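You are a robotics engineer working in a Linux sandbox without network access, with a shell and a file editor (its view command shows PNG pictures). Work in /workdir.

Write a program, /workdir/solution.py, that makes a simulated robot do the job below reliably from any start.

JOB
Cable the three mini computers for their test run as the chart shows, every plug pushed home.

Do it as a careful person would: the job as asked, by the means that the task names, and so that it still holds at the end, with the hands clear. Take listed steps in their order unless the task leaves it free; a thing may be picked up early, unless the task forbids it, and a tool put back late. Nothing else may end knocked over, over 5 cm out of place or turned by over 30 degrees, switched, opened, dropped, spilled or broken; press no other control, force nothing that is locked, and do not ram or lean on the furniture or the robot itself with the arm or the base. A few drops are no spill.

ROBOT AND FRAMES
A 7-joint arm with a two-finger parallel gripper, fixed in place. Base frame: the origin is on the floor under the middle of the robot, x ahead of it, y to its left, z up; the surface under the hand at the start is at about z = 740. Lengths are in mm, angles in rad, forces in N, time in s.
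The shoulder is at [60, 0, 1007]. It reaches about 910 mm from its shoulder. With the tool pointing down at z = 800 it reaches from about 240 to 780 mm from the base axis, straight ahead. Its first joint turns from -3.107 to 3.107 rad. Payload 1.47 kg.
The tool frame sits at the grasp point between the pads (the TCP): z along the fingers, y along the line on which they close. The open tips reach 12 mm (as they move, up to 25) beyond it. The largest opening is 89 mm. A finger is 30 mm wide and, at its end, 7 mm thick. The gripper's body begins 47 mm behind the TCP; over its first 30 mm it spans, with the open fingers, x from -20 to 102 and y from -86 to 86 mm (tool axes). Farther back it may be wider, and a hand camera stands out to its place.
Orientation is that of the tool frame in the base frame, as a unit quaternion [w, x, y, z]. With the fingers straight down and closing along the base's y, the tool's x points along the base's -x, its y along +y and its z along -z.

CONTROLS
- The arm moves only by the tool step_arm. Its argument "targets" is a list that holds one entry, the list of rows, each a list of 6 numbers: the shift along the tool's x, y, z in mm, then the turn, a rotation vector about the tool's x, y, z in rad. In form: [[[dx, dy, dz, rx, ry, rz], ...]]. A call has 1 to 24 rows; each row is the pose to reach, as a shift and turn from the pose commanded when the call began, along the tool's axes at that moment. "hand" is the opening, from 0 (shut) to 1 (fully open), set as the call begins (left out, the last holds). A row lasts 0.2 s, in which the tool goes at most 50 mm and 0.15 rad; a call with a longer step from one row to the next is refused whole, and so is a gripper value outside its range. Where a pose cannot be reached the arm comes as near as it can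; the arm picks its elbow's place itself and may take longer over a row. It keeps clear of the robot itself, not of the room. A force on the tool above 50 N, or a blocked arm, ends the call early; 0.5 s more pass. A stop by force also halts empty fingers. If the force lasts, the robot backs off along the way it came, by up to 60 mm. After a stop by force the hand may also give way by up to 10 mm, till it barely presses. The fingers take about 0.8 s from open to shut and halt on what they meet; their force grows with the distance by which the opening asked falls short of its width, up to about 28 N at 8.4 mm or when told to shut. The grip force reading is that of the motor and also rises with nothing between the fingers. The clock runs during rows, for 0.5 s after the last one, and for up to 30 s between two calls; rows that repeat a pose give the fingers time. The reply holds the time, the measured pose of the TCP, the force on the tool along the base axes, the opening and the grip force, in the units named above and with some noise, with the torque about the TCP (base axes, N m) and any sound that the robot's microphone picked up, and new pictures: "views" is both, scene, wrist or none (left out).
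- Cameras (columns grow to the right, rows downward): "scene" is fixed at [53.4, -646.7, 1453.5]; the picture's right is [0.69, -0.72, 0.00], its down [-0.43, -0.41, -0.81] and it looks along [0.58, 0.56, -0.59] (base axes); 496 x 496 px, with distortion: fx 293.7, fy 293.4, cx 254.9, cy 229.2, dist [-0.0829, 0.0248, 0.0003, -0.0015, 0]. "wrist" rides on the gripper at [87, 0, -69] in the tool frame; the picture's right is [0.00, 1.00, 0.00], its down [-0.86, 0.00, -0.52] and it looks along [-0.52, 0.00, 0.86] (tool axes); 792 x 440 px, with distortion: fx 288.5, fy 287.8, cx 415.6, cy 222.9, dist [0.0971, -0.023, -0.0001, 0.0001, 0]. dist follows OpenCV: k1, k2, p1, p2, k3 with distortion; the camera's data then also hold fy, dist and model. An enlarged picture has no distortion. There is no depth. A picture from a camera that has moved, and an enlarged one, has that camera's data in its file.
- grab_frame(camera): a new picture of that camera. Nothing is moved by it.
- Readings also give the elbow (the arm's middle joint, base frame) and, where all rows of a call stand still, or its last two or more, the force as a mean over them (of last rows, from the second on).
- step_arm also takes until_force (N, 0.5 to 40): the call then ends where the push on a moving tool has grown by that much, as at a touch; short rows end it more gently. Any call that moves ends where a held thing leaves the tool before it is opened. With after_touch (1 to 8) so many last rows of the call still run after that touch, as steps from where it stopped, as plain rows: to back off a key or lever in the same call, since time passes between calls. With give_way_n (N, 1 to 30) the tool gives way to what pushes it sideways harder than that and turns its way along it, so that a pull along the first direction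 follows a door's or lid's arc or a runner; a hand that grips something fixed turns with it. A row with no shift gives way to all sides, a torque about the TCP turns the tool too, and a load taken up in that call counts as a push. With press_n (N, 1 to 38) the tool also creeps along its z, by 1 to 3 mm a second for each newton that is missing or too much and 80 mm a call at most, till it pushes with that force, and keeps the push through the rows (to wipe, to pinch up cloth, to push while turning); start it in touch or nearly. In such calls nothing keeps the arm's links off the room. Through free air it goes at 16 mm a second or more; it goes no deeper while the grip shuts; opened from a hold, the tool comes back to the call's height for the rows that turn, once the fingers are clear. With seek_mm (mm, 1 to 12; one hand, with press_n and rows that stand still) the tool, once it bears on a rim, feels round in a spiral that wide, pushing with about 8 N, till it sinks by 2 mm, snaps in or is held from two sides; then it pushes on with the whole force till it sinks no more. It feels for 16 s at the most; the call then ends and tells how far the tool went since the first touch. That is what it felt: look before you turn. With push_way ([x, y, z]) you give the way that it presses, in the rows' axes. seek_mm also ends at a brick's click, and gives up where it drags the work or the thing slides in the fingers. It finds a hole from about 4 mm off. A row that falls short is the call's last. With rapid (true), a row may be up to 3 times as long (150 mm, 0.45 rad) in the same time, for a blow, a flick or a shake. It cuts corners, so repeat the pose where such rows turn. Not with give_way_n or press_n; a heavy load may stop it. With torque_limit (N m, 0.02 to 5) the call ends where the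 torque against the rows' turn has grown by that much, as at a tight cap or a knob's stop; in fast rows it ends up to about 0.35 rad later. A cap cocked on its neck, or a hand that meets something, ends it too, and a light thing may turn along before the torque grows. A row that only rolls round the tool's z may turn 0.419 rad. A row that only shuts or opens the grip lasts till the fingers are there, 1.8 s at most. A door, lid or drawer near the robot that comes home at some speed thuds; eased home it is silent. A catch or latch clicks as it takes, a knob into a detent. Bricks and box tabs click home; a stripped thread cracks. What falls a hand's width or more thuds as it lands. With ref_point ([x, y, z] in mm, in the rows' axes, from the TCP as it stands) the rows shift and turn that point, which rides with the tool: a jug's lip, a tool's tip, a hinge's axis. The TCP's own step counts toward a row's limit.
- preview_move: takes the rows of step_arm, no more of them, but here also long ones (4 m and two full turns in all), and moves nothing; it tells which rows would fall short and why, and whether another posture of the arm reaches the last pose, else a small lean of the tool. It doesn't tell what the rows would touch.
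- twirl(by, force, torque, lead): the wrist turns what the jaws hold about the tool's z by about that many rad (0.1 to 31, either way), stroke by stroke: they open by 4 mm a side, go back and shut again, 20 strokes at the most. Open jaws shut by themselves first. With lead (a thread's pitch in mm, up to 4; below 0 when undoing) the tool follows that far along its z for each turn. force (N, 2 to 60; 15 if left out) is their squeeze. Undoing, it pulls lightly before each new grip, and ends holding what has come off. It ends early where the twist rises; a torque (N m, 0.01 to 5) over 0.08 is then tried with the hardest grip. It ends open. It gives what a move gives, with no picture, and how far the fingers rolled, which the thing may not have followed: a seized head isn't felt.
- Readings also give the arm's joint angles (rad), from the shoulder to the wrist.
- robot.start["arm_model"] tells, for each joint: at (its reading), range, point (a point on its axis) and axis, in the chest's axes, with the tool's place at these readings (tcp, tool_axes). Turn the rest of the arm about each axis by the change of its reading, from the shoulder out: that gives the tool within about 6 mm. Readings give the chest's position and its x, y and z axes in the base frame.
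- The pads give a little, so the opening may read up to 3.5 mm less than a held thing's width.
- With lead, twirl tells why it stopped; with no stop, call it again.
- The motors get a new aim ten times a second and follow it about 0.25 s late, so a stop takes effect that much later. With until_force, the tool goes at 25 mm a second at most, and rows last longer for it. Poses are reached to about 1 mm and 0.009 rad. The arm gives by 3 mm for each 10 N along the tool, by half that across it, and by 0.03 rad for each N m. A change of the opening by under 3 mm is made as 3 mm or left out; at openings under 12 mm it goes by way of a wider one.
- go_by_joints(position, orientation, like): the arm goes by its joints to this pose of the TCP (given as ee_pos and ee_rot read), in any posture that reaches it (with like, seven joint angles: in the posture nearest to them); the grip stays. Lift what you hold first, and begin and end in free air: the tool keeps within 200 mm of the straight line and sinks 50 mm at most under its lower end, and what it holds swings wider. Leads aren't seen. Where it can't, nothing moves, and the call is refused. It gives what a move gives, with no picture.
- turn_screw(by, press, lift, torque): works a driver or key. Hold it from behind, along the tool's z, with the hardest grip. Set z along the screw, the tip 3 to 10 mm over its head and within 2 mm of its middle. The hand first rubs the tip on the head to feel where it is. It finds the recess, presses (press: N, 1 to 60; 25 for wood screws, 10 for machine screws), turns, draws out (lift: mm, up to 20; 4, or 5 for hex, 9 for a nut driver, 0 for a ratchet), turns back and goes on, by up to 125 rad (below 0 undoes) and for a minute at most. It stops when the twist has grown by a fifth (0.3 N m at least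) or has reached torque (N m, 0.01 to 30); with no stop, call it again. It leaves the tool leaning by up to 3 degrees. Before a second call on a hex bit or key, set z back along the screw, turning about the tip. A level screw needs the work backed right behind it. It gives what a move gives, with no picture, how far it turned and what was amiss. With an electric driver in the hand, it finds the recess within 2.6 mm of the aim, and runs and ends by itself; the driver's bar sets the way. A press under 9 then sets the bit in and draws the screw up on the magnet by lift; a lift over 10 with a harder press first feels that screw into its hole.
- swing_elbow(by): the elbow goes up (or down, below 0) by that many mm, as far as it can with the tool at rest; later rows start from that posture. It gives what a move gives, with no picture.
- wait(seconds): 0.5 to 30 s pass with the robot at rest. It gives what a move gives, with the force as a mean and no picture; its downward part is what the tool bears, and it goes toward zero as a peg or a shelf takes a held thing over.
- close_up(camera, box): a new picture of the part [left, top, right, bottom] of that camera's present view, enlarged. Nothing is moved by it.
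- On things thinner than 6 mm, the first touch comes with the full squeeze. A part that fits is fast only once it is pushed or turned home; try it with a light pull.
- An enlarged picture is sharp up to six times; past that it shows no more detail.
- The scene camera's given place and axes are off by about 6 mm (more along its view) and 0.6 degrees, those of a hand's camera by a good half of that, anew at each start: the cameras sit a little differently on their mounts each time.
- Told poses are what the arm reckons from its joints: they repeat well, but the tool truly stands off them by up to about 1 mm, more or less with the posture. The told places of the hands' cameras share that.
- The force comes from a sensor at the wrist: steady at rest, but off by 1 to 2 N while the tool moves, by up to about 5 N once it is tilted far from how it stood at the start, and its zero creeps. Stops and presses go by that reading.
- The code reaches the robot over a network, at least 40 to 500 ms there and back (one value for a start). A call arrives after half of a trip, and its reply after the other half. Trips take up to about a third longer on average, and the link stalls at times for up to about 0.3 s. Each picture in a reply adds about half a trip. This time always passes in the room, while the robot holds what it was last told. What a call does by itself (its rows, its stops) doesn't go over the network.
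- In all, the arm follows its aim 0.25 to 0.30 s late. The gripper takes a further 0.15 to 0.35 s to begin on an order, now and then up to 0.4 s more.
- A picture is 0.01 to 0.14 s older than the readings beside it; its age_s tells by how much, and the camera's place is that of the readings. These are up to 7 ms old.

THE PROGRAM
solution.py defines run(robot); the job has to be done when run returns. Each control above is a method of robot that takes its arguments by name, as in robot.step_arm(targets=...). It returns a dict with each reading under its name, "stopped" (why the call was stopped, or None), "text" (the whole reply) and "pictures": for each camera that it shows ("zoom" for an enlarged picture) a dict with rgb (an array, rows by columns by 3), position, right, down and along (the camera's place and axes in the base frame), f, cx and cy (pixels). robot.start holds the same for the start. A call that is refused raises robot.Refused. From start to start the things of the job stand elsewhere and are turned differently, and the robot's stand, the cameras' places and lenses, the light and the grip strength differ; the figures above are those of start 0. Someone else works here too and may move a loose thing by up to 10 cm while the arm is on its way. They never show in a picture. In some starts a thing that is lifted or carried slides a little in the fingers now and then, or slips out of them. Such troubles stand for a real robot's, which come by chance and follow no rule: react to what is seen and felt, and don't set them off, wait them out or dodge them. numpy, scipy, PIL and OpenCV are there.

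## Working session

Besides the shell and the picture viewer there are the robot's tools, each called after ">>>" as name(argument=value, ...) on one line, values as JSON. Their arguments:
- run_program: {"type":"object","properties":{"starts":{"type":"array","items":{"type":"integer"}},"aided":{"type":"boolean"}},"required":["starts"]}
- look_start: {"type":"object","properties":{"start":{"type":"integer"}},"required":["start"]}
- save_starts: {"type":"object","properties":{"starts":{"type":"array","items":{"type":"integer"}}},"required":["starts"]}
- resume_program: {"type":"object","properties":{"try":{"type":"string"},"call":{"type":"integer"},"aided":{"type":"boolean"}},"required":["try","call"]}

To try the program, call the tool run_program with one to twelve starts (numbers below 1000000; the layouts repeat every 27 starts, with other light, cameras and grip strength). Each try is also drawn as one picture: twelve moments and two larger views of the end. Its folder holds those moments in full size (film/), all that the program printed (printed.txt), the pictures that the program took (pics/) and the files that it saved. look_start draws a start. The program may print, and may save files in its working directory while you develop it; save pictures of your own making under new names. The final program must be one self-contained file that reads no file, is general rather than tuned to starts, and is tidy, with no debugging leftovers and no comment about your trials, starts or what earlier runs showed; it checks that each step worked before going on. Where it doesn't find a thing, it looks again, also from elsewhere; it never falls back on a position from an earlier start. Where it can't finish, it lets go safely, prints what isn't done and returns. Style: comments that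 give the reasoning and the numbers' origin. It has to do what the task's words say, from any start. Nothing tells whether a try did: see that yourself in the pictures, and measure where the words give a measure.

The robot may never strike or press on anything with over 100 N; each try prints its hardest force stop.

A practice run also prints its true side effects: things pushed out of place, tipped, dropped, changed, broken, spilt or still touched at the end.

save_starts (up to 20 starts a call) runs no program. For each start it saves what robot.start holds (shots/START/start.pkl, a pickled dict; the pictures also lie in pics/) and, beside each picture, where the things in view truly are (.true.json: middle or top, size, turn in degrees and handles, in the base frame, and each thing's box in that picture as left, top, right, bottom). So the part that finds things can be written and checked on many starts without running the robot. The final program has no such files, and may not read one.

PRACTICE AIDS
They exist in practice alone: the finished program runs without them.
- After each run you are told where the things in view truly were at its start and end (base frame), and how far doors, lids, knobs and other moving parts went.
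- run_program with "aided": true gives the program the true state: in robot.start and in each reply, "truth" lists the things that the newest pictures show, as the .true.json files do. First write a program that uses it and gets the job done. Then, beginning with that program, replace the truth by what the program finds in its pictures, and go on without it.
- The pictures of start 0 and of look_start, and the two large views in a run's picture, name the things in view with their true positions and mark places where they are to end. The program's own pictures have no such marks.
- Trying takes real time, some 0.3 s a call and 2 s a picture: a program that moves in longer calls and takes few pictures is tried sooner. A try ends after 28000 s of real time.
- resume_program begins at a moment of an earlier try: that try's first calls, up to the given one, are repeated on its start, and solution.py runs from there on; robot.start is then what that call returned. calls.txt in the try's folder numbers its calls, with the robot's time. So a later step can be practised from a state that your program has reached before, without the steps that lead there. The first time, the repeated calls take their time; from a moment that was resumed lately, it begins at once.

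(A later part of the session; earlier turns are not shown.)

```bash
cd /workdir/my && cat src/c_rail.py src/d_scene.py
```

```text
# ---------------------------------------------------------------- the rail

FACE_STEP = 0.5      # mm per pixel in straightened pictures of the boxes' faces


def face_grid(half_y, half_z):
    z, y = np.meshgrid(np.arange(-half_z, half_z + 0.01, FACE_STEP),
                       np.arange(-half_y, half_y + 0.01, FACE_STEP), indexing="ij")
    return y, z


def mouth_distance(kind, y, z):
    """Signed distance from the rim of a socket."""
    if kind is POWER:
        return np.hypot(y, z) - kind.mouth[0]
    return np.maximum(abs(y) - kind.mouth[0], abs(z) - kind.mouth[1])


def match_face(view, centre, distance, span, rim_only):
    """Find sockets (given as distances from their rims) near centre: (likeness, place)."""
    half_z, half_y = (np.array(distance.shape) - 1) * FACE_STEP / 2
    ends = centre + np.outer((-1, 1), (0, half_y - 4, 0))
    rays = ends - view.position
    # Range squared over depth is the blur across the face: beyond 650 over two mm per pixel.
    if (np.sum(rays ** 2, 1) > 650 * rays[:, 0]).any():
        return 0.0, centre
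    if not view.sample(view.inside.astype(np.uint8), ends[None]).all():
        return 0.0, centre
    y, z = face_grid(half_y + span, half_z + span)
    image = view.sample(view.rgb, centre + np.stack([0 * y, y, z], -1)).max(-1).astype(np.float32)
    if rim_only:     # on the dark boxes only the bright rim stands out
        model = np.exp(-(distance / 0.8) ** 2 / 2).astype(np.float32)
        image = cv2.GaussianBlur(image, (0, 0), 0.7)
        model, image = (a - cv2.GaussianBlur(a, (0, 0), 3) for a in (model, image))
    else:
        model = cv2.GaussianBlur(np.clip(distance / FACE_STEP + 0.5, 0, 1).astype(np.float32), (0, 0), 1.5)
    score = cv2.matchTemplate(image, model, cv2.TM_CCOEFF_NORMED)
    j, i = np.unravel_index(score.argmax(), score.shape)
    if not (0 < j < score.shape[0] - 1 and 0 < i < score.shape[1] - 1):
        return 0.0, centre
    shift = [k + 0.5 * (a - c) / (a - 2 * b + c - 1e-9)
             for k, (a, b, c) in ((i, score[j, i - 1:i + 2]), (j, score[j - 1:j + 2, i]))]
    return score[j, i], centre + np.r_[0, np.array(shift) * FACE_STEP - span]


class Rail:
    """Where the row of boxes stands, and the bench under it."""
    ENDS = -353.0, 445.0     # of the rail, from the green computer
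    DEPTH = 405.0    # from the sockets to the bench's front edge

    def __init__(self, x, y, bench):
        # Middle of the green computer's sockets, the rail's slopes in x and z, each box's own shift.
        self.state = np.r_[x, y, bench + SOCKET_HEIGHT, np.zeros(2 + len(BOXES))]
        self.bench = bench

    @classmethod
    def find(cls, view, bench):
        """A first guess from the lower edge of the green computer, the largest green patch."""
        hue, saturation, _ = cv2.split(cv2.cvtColor(view.rgb, cv2.COLOR_RGB2HSV))
        green = ((hue > 45) & (hue < 85) & (saturation > 90) & view.unhidden()).astype(np.uint8)
        count, patches, stats, _ = cv2.connectedComponentsWithStats(
            cv2.morphologyEx(green, cv2.MORPH_OPEN, np.ones((7, 7), np.uint8)))
        for k in 1 + np.argsort(-stats[1:count, cv2.CC_STAT_AREA])[:3]:
            points = view.at_height(np.argwhere(patches == k)[:, ::-1], bench + SOCKET_HEIGHT + BOX_BOTTOM)
            x = np.percentile(points[:, 0], 1)
            edge = points[points[:, 0] < x + 15, 1]
            if 85 < np.ptp(edge) < 150:      # the box is 116 wide
                return cls(x, (edge.min() + edge.max()) / 2, bench)
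        return None

    def place(self, box, along):
        x, y, z, slope_x, slope_z = self.state[:5]
        shift = self.state[5 + list(BOXES).index(box)]
        return np.array([x + slope_x * along, y + along + shift, z + slope_z * along])

    def socket(self, name):
        return self.place(*SOCKETS[name][:2])

    def face(self, y):
        return self.state[0] + self.state[3] * (y - self.state[1])

    def covers(self, points, margin):
        """Are these points in the rail or its boxes, or nearer to them than margin?"""
        along = points[..., 1] - self.state[1]
        return ((points[..., 0] > self.face(points[..., 1]) - margin) & (points[..., 2] < self.state[2] + BOX_TOP + margin)
                & (along > self.ENDS[0] - margin) & (along < self.ENDS[1] + margin))

    def shell(self):
        """Points on the front, top and right end of the rail; its foot runs on past the hub."""
        along, heights = np.arange(*self.ENDS, 4), (2, 8, 14, 25, 38, 50, 62, 74)
        hub_end = BOXES["HUB"][0] - 60
        points = np.concatenate([part.reshape(-1, 3) for part in (
            lattice((0,), along, heights), lattice((12, 24, 36, 48, 60), along[::2], (74,)),
            lattice(np.arange(4, 60, 4), (self.ENDS[0], hub_end), heights))])
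        points = points[(points[:, 1] >= hub_end) | (points[:, 2] <= 25)] + (0, self.state[1], self.bench)
        points[:, 0] += self.face(points[:, 1])
        return points

    def sight_socket(self, view, name, span):
        """Where this view shows the socket on the face, or None."""
        box, _, kind = SOCKETS[name]
        dark = box in ("MONITOR", "NETWORK")
        likeness, place = match_face(view, self.socket(name), mouth_distance(kind, *face_grid(11, 8)), span, dark)
        return place if likeness > (0.45 if dark else 0.7) else None

    def sight_box(self, view, box, span):
        middle, row = BOXES[box]
        y, z = face_grid(50, 9)
        distance = np.min([mouth_distance(kind, y - PITCH * (1 - i), z) for i, (_, kind) in enumerate(row)], 0)
        likeness, place = match_face(view, self.place(box, middle), distance, span, False)
        return place if likeness > 0.55 else None

    def adjust(self, sightings, model):
        """Fit the rail and the arm's errors together to the sightings; the median miss in px."""
        # Joints err by a few mrad, the mount by some 4 mm and 0.4 degrees; the boxes are clamped.
        spread = np.r_[[0.003] * 7, [4] * 3, [0.008] * 3, 30, 30, 10, 0.02, 0.001, [0.5] * len(BOXES)]
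        expected = np.r_[np.zeros(13), self.state[:3], np.zeros(len(self.state) - 3)]

        def misses(x):
            model.errors, self.state = x[:13].copy(), x[13:].copy()
            out = []
            for view, seen in sightings.items():
                view.correct(model)
                out += [view.project(self.place(box, along)) - pixel for box, along, pixel in seen]
            return np.ravel(out)

        best = least_squares(lambda x: np.r_[misses(x) / 0.4, (x - expected) / spread],
                             np.r_[model.errors, self.state], loss="soft_l1", x_scale=spread).x
        return np.median(abs(misses(best)))

    def calibrate(self, views, model):
        """First by whole boxes, then by single sockets.  True if the views came to agree."""
        for span in (16, 4, 2.5):
            sightings = {}
            for view in views:
                view.correct(model)
                if span > 10:
                    seen = [(box, BOXES[box][0], self.sight_box(view, box, span))
                            for box in ("RED", "GREEN", "BLUE", "HUB")]
                else:
                    seen = [(s.box, s.along, self.sight_socket(view, name, span)) for name, s in SOCKETS.items()]
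                sightings[view] = [(box, along, view.project(p)) for box, along, p in seen if p is not None]
            if sum(len(seen) > 0 for seen in sightings.values()) < 4:
                return False
            miss = self.adjust(sightings, model)
        self.bench = self.state[2] - SOCKET_HEIGHT
        return miss < 0.5


# ---------------------------------------------------------------- plugs and cords

EDGE_RADIUS = 1.5    # the rounding of a plug body's edges


class Plug:
    """A plug's pose: the middle of its body, and axes with x toward the nose and z up."""

    def __init__(self, colour, centre, axes):
        self.colour, self.kind = colour, KIND[colour]
        self.centre, self.axes = np.array(centre, float), axes
        self.half = np.array([BODY, self.kind.width, self.kind.height]) / 2
        self.score = 0.0
        self.socket = None      # its name, once the plug sits in one

    @property
    def yaw(self):
        return np.arctan2(self.axes[1, 0], self.axes[0, 0])

    @property
    def pitch(self):
        return np.arcsin(self.axes[2, 0])

    @property
    def roll(self):
        return np.arctan2(self.axes[2, 1], self.axes[2, 2])

    @property
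    def tail(self):
        """Where the cord leaves the boot."""
        return self.centre - self.axes[:, 0] * (BODY / 2 + BOOT)

    def outline(self, eye):
        """Points on the plug's outline as seen from eye, and their outward normals."""
        eye = (eye - self.centre) @ self.axes
        core = self.half - EDGE_RADIUS
        points, normals = [], []
        for along, a, b in ((0, 1, 2), (1, 2, 0), (2, 0, 1)):
            for sign_a, sign_b in itertools.product((1, -1), repeat=2):
                facing_a, facing_b = sign_a * eye[a] - core[a], sign_b * eye[b] - core[b]
                if facing_a * facing_b >= 0:     # on the outline just one of an edge's faces is seen
                    continue
                corner, normal = np.zeros(3), np.zeros(3)
                corner[[a, b]] = sign_a * core[a], sign_b * core[b]
                normal[[a, b]] = unit(np.array([sign_a * abs(facing_b), sign_b * abs(facing_a)]))
                for s in np.linspace(-0.85, 0.85, int(core[along] / 1.3)) * core[along]:
                    points.append(corner + s * np.eye(3)[along] + EDGE_RADIUS * normal)
                    normals.append(normal)
        # The boot tapers from a radius of 4.25 to 2.75.
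        boot = np.array([(-BODY / 2 - s, 0, 0) for s in np.linspace(0.2, 1, 5) * BOOT])
        radius = np.linspace(3.95, 2.75, 5)[:, None]
        side = unit(np.cross((1, 0, 0), eye))
        points, normals = np.array(points), np.array(normals)
        # Leave out what the boot covers of the body's outline, and the body of the boot's.
        by_boot = (points[:, 0] < -core[0] + 0.1) & (abs(points @ side) < 5.5) & (normals[:, 0] < -0.3)
        points, normals = points[~by_boot], normals[~by_boot]
        for sign in (1, -1):
            flank = boot + sign * radius * side
            reach = (-BODY / 2 - flank[:, :1]) / (eye - flank)[:, :1]
            behind_body = (abs(flank + reach * (eye - flank))[:, 1:] < self.half[1:] + 1).all(1)
            points = np.r_[points, flank[~behind_body]]
            normals = np.r_[normals, np.tile(sign * side, ((~behind_body).sum(), 1))]
        return points @ self.axes.T + self.centre, normals @ self.axes.T

    def edges(self, views, span):
        """Along each outline normal: what the pixels are, in steps of 0.4 mm."""
        steps = np.arange(-span, span + 0.01, 0.4)
        found = []
        for view in views:
            points, normals = self.outline(view.position)
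            labels = view.sample(view.labels, points[:, None] + steps[:, None] * normals[:, None], cv2.INTER_NEAREST)
            found.append((points, normals, labels))
        return (*(np.concatenate(part) for part in zip(*found)), steps)

    def fit(self, views, bench):
        """Move the plug till its outline lies on the pictures' edges from its colour to the bench."""
        views = sorted((v for v in views if v.sample(v.labels, self.centre[None, None], cv2.INTER_NEAREST)),
                       key=lambda v: np.linalg.norm(v.position - self.centre))[:6]
        if len(views) < 2:
            return self
        for span in (6.0, 6.0, 4.8, 4.0, 3.2, 2.8, 2.8):
            points, normals, labels, steps = self.edges(views, span)
            own, bare = labels == self.colour, labels == BENCH
            edge = own[:, :-3] & own[:, 1:-2] & bare[:, 2:-1] & bare[:, 3:]
            offsets = np.where(edge, steps[1:-2] + 0.2, np.inf)
            offset = offsets[np.arange(len(points)), abs(offsets).argmin(1)]
            seen = np.isfinite(offset)
            if seen.sum() < 15:
                return self
            offset = offset[seen]
            rows = np.c_[normals, np.cross(points - self.centre, normals)][seen]
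            weight = 1 / np.sqrt(1 + (offset / (0.15 * span)) ** 2)
            # Mild priors: it lies level, and not in the bench.
            lowest = self.centre[2] - abs(self.axes[2]) @ (self.half - EDGE_RADIUS) - EDGE_RADIUS - bench
            level = heading(self.yaw)
            prior = np.array([np.r_[0, 0, 0, 8 * level], np.r_[0, 0, 0, 8 * np.cross(level, (0, 0, 1))],
                              np.r_[0, 0, 3 * (lowest < 0), 0, 0, 0]])
            wanted = -8 * wrap(4 * self.roll) / 4, -8 * self.pitch, -3 * min(lowest, 0)
            damping = np.diag([0.5] * 3 + [5.0] * 3)
            step = np.linalg.lstsq(np.r_[rows * weight[:, None], prior, damping],
                                   np.r_[offset * weight, wanted, np.zeros(6)], rcond=None)[0]
            self.centre = self.centre + step[:3]
            self.axes = turn(step[3:]) @ self.axes
        self.score = self.likeness(views)
        # Pitch is seen to about 3 degrees only; a plug that low and that level lies flat.
        if abs(self.centre[2] - bench - self.half[2]) < 1.6 and abs(self.pitch) < 0.13:
            self.centre[2], self.axes = bench + self.half[2], frame(self.yaw, 0, self.roll)
        return self

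    def likeness(self, views):
        """1 where the outline has the plug's colour inside it and the bench outside, all round."""
        _, _, labels, _ = self.edges(views, 1.6)
        inner, outer = labels[:, 0], labels[:, -1]
        agree = np.sum((inner == self.colour) & (outer == BENCH))
        touching = np.sum((inner == self.colour) & (outer > BENCH) & (outer != self.colour))
        hidden = np.sum((inner > BENCH) & (inner != self.colour))
        known = np.sum((inner != UNKNOWN) & (outer != UNKNOWN))
        return (agree + 0.8 * touching + 0.4 * hidden - 1.5 * np.sum(inner == BENCH)) / (known + 5)


class Scene:
    """The space over the bench, carved by several views into cells of each lead's colour."""
    CELL = np.array([1.5, 1.5, 3.0])
    LEVELS = 21      # up to just above the sockets

    def __init__(self, views, rail, near, far):
        self.views, self.rail = views, rail
        self.origin = np.array([*near, rail.bench + CORD_RADIUS])
        nx, ny = np.ceil((np.array(far) - near) / self.CELL[:2]).astype(int)
        warps = [[view.matrix @ np.c_[(0, self.CELL[1], 0), (self.CELL[0], 0, 0),
                                      self.origin + (0, 0, level * self.CELL[2]) - view.position]
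                  for level in range(self.LEVELS)] for view in views]

        def spread(image, levels):
            """Each cell gets the value of the pixel that looks through it."""
            flags = cv2.INTER_NEAREST | cv2.WARP_INVERSE_MAP
            return np.array([cv2.warpPerspective(image, warp, (ny, nx), flags=flags) for warp in levels])

        votes = np.zeros((BLACK + 1, self.LEVELS, nx, ny), np.uint8)
        for view, levels in zip(views, warps):
            cells = spread(view.labels, levels)
            for label in range(BENCH, BLACK + 1):
                votes[label] += cells == label
        most, bare, seen = votes[YELLOW:].max(0), votes[BENCH], votes.sum(0, dtype=np.uint8)
        support = most * ((most >= 2) & (most >= 5 * bare) & (2 * most >= seen))
        # Two views can meet in a ghost.  A cell is kept if, for some view, nothing
        # along its line of sight is borne out by more views.
        solid = np.zeros(support.shape, bool)
        for view, levels in zip(views, warps):
            best = np.max([cv2.warpPerspective(plane, warp, view.size, flags=cv2.INTER_NEAREST)
                           for plane, warp in zip(support, levels)], 0)
            best = spread(cv2.dilate(best, square(3)) * (view.labels > BENCH), levels)
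            solid |= (best > 0) & (support >= np.minimum(best, 4))
        cells = np.where(solid, YELLOW + votes[YELLOW:].argmax(0), np.where(seen > 1, BENCH, UNKNOWN))
        self.cells = np.ascontiguousarray(cells.astype(np.uint8).transpose(1, 2, 0))
        self.well_seen = seen[2] >= 2
        parts, _ = ndimage.label(self.cells > BENCH, np.ones((3, 3, 3)))
        real = (np.bincount(parts.ravel()) >= 40)[parts] & (parts > 0)      # 40 cells are 10 mm of cord
        self.obstacles = self.origin + np.argwhere(real) * self.CELL, self.cells[real]
        self.tolls = {}

    def at(self, points, cells=None):
        cells = self.cells if cells is None else cells
        index = np.rint((points - self.origin) / self.CELL).astype(int)
        index[..., 2] = np.maximum(index[..., 2], 0)
        inside = ((index >= 0) & (index < cells.shape)).all(-1)
        index[~inside] = 0
        return cells[index[..., 0], index[..., 1], index[..., 2]] * inside

    def find_plugs(self, colour):
        """Plugs are where the colour is too thick for a cord; each such place is tried all ways round."""
        kind = KIND[colour]
        thick = ndimage.uniform_filter((self.cells == colour).astype(np.float32), (7, 7, 3))
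        body = lattice(np.linspace(-12, 12, 7), np.array([-1, 0, 1]) * (kind.width / 2 - 1.5), (-3, 3)).reshape(-1, 3)
        boot = lattice(np.linspace(-16, -28, 7), (-1, 1), (0,)).reshape(-1, 3)
        around = np.r_[lattice(np.linspace(-12, 12, 5), np.array([-1, 1]) * (kind.width / 2 + 3), (0,)).reshape(-1, 3),
                       lattice((-20, -24), (-6.5, 6.5), (0,)).reshape(-1, 3),
                       lattice((19, 23), (-4.5, 4.5), (0,)).reshape(-1, 3)]
        shape = np.r_[body, boot, around]
        weights = np.r_[[1 / len(body)] * len(body), [0.4 / len(boot)] * len(boot), [-0.5 / len(around)] * len(around)]
        frames = np.array([frame(yaw) for yaw in np.arange(0, 2 * np.pi, np.pi / 12)])
        shifts = lattice(np.arange(-9, 9.1, 3), (-2, 0, 2), (-3, 0, 3)).reshape(-1, 3)
        turned = np.einsum("fij,spj->fspi", frames, shifts[:, None] + shape)
        plugs = []
        for _ in range(12):
            cell = np.array(np.unravel_index(thick.argmax(), thick.shape))
            if thick.max() < 0.6:
                break
            i, j, k = np.maximum(cell - (7, 7, 5), 0)
            thick[i:cell[0] + 8, j:cell[1] + 8, k:cell[2] + 6] = 0
            spot = self.origin + cell * self.CELL
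            if any(p.score > 0.7 and np.linalg.norm(spot - p.centre) < 16 for p in plugs):
                continue
            fits = (self.at(spot + turned) == colour) @ weights
            ways = fits.max(1)
            for f in np.argsort(-ways * (ways >= ndimage.maximum_filter1d(ways, 5, mode="wrap")))[:2]:
                if ways[f] > 0.6:
                    centre = spot + frames[f] @ shifts[fits[f].argmax()]
                    plugs.append(Plug(colour, centre, frames[f]).fit(self.views, self.rail.bench))
        kept = []
        for plug in sorted(plugs, key=lambda p: -p.score):
            if plug.score > 0.3 and all(np.linalg.norm(plug.centre - p.centre) > 13 for p in kept):
                kept.append(plug)
        return kept

    def trace(self, start, ends):
        """Follow the cord from the plug start.  For each of ends: (cost, path) of the best way to it.

        A beam search over place and heading.  Leaving the colour and bending cost; the cord's known
        length tells its own far end from a neighbour's where cords cross or run side by side.
        """
        if start.colour not in self.tolls:
            own = ndimage.uniform_filter((self.cells == start.colour).astype(np.float32), (3, 3, 1))
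            covered = ndimage.maximum_filter((self.cells != BENCH) & (self.cells != start.colour), (3, 3, 3))
            self.tolls[start.colour] = (1 - np.minimum(1.5 * own, 1)) * np.where(covered, 0.25, 1).astype(np.float32) - 0.25
        tolls, length, stride = self.tolls[start.colour], CORD_LENGTH[start.colour], 5.0
        bend, climb = lattice(np.linspace(-0.48, 0.48, 9), (-3.0, 0.0, 3.0)).reshape(-1, 2).T
        place, yaw, cost = start.tail[None], np.array([start.yaw + np.pi]), np.zeros(1)
        history, best = [], [(np.inf, None)] * len(ends)
        for step in range(1, int((length + 30) / stride)):
            parent = np.repeat(np.arange(len(yaw)), len(bend))
            yaw = (yaw[:, None] + bend).ravel()
            rise = np.tile(climb, len(place))
            place = place[parent] + heading(yaw) * np.sqrt(stride ** 2 - 0.5 * rise ** 2)[:, None]
            place[:, 2] = np.maximum(place[:, 2] + rise, self.origin[2])
            cost = (cost[:, None] + 2 * bend ** 2 + 0.03 * abs(climb)).ravel() + self.at(place, tolls) + 0.25
            order = np.argsort(cost)[:4000]
            state = np.rint(np.c_[place[order] / (3, 3, 4), yaw[order] / 0.24]).astype(np.int64)
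            keep = order[np.sort(np.unique(state @ (10 ** 9, 10 ** 6, 10 ** 3, 1), return_index=True)[1])[:500]]
            place, yaw, cost = place[keep], yaw[keep], cost[keep]
            history.append((place, parent[keep]))
            for k, end in enumerate(ends):
                offset = (end.tail - place) @ end.axes
                total = (cost + np.sum((offset / (5, 3, 5)) ** 2, 1) + (wrap(yaw - end.yaw) / 0.4) ** 2
                         + ((step * stride + offset[:, 0] - length) / 7) ** 2)
                if total.min() < best[k][0]:
                    path, i = [], total.argmin()
                    for places, parents in history[::-1]:
                        path.append(places[i])
                        i = parents[i]
                    best[k] = total.min(), np.array([start.tail] + path[::-1])
        return best
```

```bash
cd /workdir/my && cat src/e_arm.py src/f_grasp.py
```

```text
# ---------------------------------------------------------------- the arm

FULLY_OPEN = 89.0
CAMERA_SEAT = np.array([87.0, 0.0, -69.0])


class Arm:
    """Moves in true coordinates: the told pose, corrected by the arm's model."""

    def __init__(self, robot):
        self.robot, self.model = robot, ArmModel(robot.start)
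        self.snaps = 0      # how many it has heard
        self.note(robot.start)

    def note(self, reply):
        self.reply, self.joints = reply, np.array(reply["joint angles"])
        self.tcp, self.tool = self.model.true_pose(told_pose(reply), self.model.forward(self.joints)[2])
        self.opening = reply["opening"]
        self.snaps += any("heard" in line and "snap" in line for line in reply.get("text", "").splitlines())
        # With the camera toward the robot the last joint is near one of its two ends.
        self.side = 1 if self.joints[6] > 0 else -1

    def posture(self, tcp, tool, side):
        """Joint angles for the pose with the last joint at this end, or None if it is not in easy reach."""
        bearing, yaw = np.arctan2(tcp[1], tcp[0]), np.arctan2(-tool[0, 1], tool[1, 1])
        # Swinging the elbow out takes the wrist about 0.3 rad past its end, less with the arm stretched.
        if not -2.6 < side * wrap(bearing - yaw) < np.interp(np.hypot(*tcp[:2]), (600, 740), (0.35, 0.12)):
            return None
        seed = bearing + 0.6 * side, 0.6, -0.7 * side, 1.9, 0.5 * side, 0.9, 2.6 * side
        joints = self.model.inverse(tcp, tool, seed)
        return joints if joints is not None and joints[3] > 0.7 else None

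    def take_side(self, side):
        """Wind the wrist to this end, high over the bench and far from the monitor."""
        tcp, tool = np.array([380.0, -80.0 * side, 1000.0]), tool_frame()
        self.move(np.r_[self.tcp[:2], max(self.tcp[2], 900)])
        self.move(np.r_[tcp[0], self.tcp[1].clip(-150, 150), tcp[2]], opening=FULLY_OPEN)
        x, y, z, w = Rotation.from_matrix(tool).as_quat()
        self.note(self.robot.go_by_joints(position=tcp.tolist(), orientation=[w, x, y, z],
                                          like=self.posture(tcp, tool, side).tolist()))

    def move(self, tcp, tool=None, stride=45.0, guard=None, opening=None, look=False):
        """Go straight to the pose, stride mm a row, stopping at guard N.  True if it got there."""
        tool = self.tool if tool is None else tool
        options = {} if guard is None else {"until_force": guard}
        if opening is not None:
            options["hand"] = opening / FULLY_OPEN
        while True:
            way = np.r_[(tcp - self.tcp) @ self.tool, Rotation.from_matrix(self.tool.T @ tool).as_rotvec()]
            count = 1 + int(max(np.linalg.norm(way[:3]) / stride, np.linalg.norm(way[3:]) / 0.13))
            shares = np.minimum(np.arange(1, count + 1 + look) / count, 1)    # a picture waits a row
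            last = len(shares) <= 24
            views = {"views": "wrist"} if look and last else {}
            before = self.tcp, self.tool
            self.note(self.robot.step_arm(targets=[np.outer(shares[:24], way).tolist()], **options, **views))
            stuck = np.linalg.norm(self.tcp - before[0]) < 3 and np.allclose(self.tool, before[1], atol=0.1)
            if last or stuck or self.reply["stopped"]:
                return not self.reply["stopped"] and self.is_at(tcp, tool, 5)

    def is_at(self, tcp, tool, tolerance):
        """Within tolerance mm, a turn counted at the end of a 60 mm lever."""
        return max(np.linalg.norm(tcp - self.tcp), 60 * Rotation.from_matrix(self.tool.T @ tool).magnitude()) < tolerance

    def settle(self, tcp, tool, guard):
        """A move ends up to a millimetre or two off; short ones take that out."""
        for _ in range(3):
            if self.is_at(tcp, tool, 0.6) or not self.move(tcp, tool, guard=guard):
                break
        return self.is_at(tcp, tool, 2)

    def grip(self, opening):
        self.note(self.robot.step_arm(targets=[[[0.0] * 6]], hand=opening / FULLY_OPEN))

    def look(self, tcp, tool):
        """Go there with the fingers wide open, and take a picture."""
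        self.move(tcp, tool, opening=FULLY_OPEN, look=True)
        if "wrist" not in self.reply["pictures"] or self.opening < FULLY_OPEN - 3:
            self.note(self.robot.step_arm(targets=[[[0.0] * 6] * 3], hand=1.0, views="wrist"))
        return View(self.reply, self.model)
# ---------------------------------------------------------------- choosing a grasp

TIP = 24.8           # how far the nearly shut fingertips reach beyond the TCP
FINGER = 15.0        # half a finger's width
HOVER = 80.0         # the fingertips clear the boxes (74 high) and the arched cords (50) from here
# The hand by height above its tips: its reach forward, backward (the camera) and beyond a pad.
HAND = np.array([(0, 15, 15, 8), (12, 15, 15, 8), (16, 15, 15, 13), (38, 15, 15, 14), (47, 15, 15, 21),
                 (56, 17, 17, 34), (66, 18, 18, 42), (70, 20, 102, 48), (100, 38, 102, 54)], float).T
ENTRIES = np.array([(0, 0, 0)] + [r * heading(a) for r in (12, 24, 36, 50) for a in np.arange(8) * np.pi / 4])


def depth_in_hand(points, opening):
    """How deep these points (tool axes) lie in the hand, with the space between its fingers."""
    height = TIP - points[..., 2]
    front, back, side = (np.interp(height, HAND[0], row) for row in HAND[1:])
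    depth = np.minimum(np.minimum(front + points[..., 0], back - points[..., 0]), opening / 2 + side - abs(points[..., 1]))
    return np.where(height > 0, depth, -np.inf)


class Grasp:
    """A way to take a plug, or a stretch of cord, from above, in terms of that thing's pose."""

    def __init__(self, back, gaps, tilt, shallow):
        self.back = back          # of the fingers' middle, behind the thing's
        self.gaps = gaps          # left and right of it before the fingers shut
        self.tilt = tilt
        self.shallow = shallow    # the fingertips stay above a cord that lies beside it
        self.entry = ENTRIES[0]   # where the fingers come down, to slide in from there
        self.cost = 0.12 * max(back - 6.5, 0) + 0.12 * (10 - sum(gaps)) + 0.05 * abs(gaps[0] - gaps[1])
        self.cost += 2 * tilt + shallow * (0.8 + 6 * tilt)

    def opening(self, thing):
        return 2 * thing.half[1] + sum(self.gaps)

    def pose(self, thing, bench):
        tool = tool_frame(thing.yaw, thing.pitch + self.tilt)
        point = thing.centre + frame(thing.yaw, thing.pitch) @ (-self.back, (self.gaps[0] - self.gaps[1]) / 2, 0)
        corner = max(bench + 0.8, point[2] - (0.8 if self.shallow else 7.5))
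        tips = corner + FINGER * abs(tool[2, 0])
        return point + tool[:, 2] * ((tips - point[2]) / tool[2, 2] - TIP), tool


def plan_grasp(thing, scene, fixed, backs, tilts):
    """The cheapest grasp.  A cord under a finger costs about 5; fixed points must be left alone."""
    points, colours = scene.obstacles
    near = np.linalg.norm(points[:, :2] - thing.centre[:2], axis=1) < 110
    points, colours = points[near], colours[near]
    fixed = fixed[np.linalg.norm(fixed[:, :2] - thing.centre[:2], axis=1) < 170]
    # The thing's own cells bulge by some 3 mm to its sides and 12 above it.
    x, y, z = ((points - thing.centre) @ frame(thing.yaw, thing.pitch)).T
    own = (abs(y) < thing.half[1] + 3.5) & (z < thing.half[2] + 12) & (x < thing.half[0] + 8) & (colours == thing.colour)
    points, arched = points[~own], z[~own] > thing.half[2] + 5
    low, high = points[~arched], points[arched][::2]
    low[:, 2] = np.maximum(low[:, 2] - 3.75, scene.rail.bench + 2 * CORD_RADIUS)   # cells stand too tall
    # On the way out the thing must not catch under a cord or a seated plug.
    tip = thing.half[0] + thing.kind.nose
    x, y, z = np.moveaxis((np.r_[high, fixed] - thing.centre - ENTRIES[:, None]) @ frame(thing.yaw), -1, 0)
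    snags = np.sum((x > -thing.half[0]) & (x < tip + 2) & (abs(y) < thing.half[1] + 2) & (z > 0), 1) / 10
    snags += np.where(ENTRIES.any(1), 0.6 + np.linalg.norm(ENTRIES, axis=1) / 40, 0)
    grasps = [Grasp(*choice) for choice in itertools.product(
        backs, ((5, 5), (2, 6), (6, 2), (2.5, 2.5)), tilts, (False, True))]
    for grasp in grasps:
        tcp, tool = grasp.pose(thing, scene.rail.bench)
        grasp.cost += np.clip(depth_in_hand((low - tcp) @ tool, grasp.opening(thing)) / 2 + 0.25, 0, 1).sum() / 12
        grasp.cost += 20 * (depth_in_hand((fixed - tcp) @ tool, grasp.opening(thing)) > -2.5).any()
    best = None
    for grasp in sorted(grasps, key=lambda g: g.cost):
        if best and grasp.cost >= best.cost:
            break
        tcp, tool = grasp.pose(thing, scene.rail.bench)
        starts, opening = tcp + ENTRIES[:, None], grasp.opening(thing)
        costs = snags + np.clip(depth_in_hand((high - starts) @ tool, opening) / 3 + 0.7, 0, 1).sum(1) / 10
        costs += 20 * (depth_in_hand((fixed - starts) @ tool, opening) > -2.5).any(1)
        grasp.entry, grasp.cost = ENTRIES[costs.argmin()], grasp.cost + costs.min()
        best = min(best or grasp, grasp, key=lambda g: g.cost)
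    return best
```

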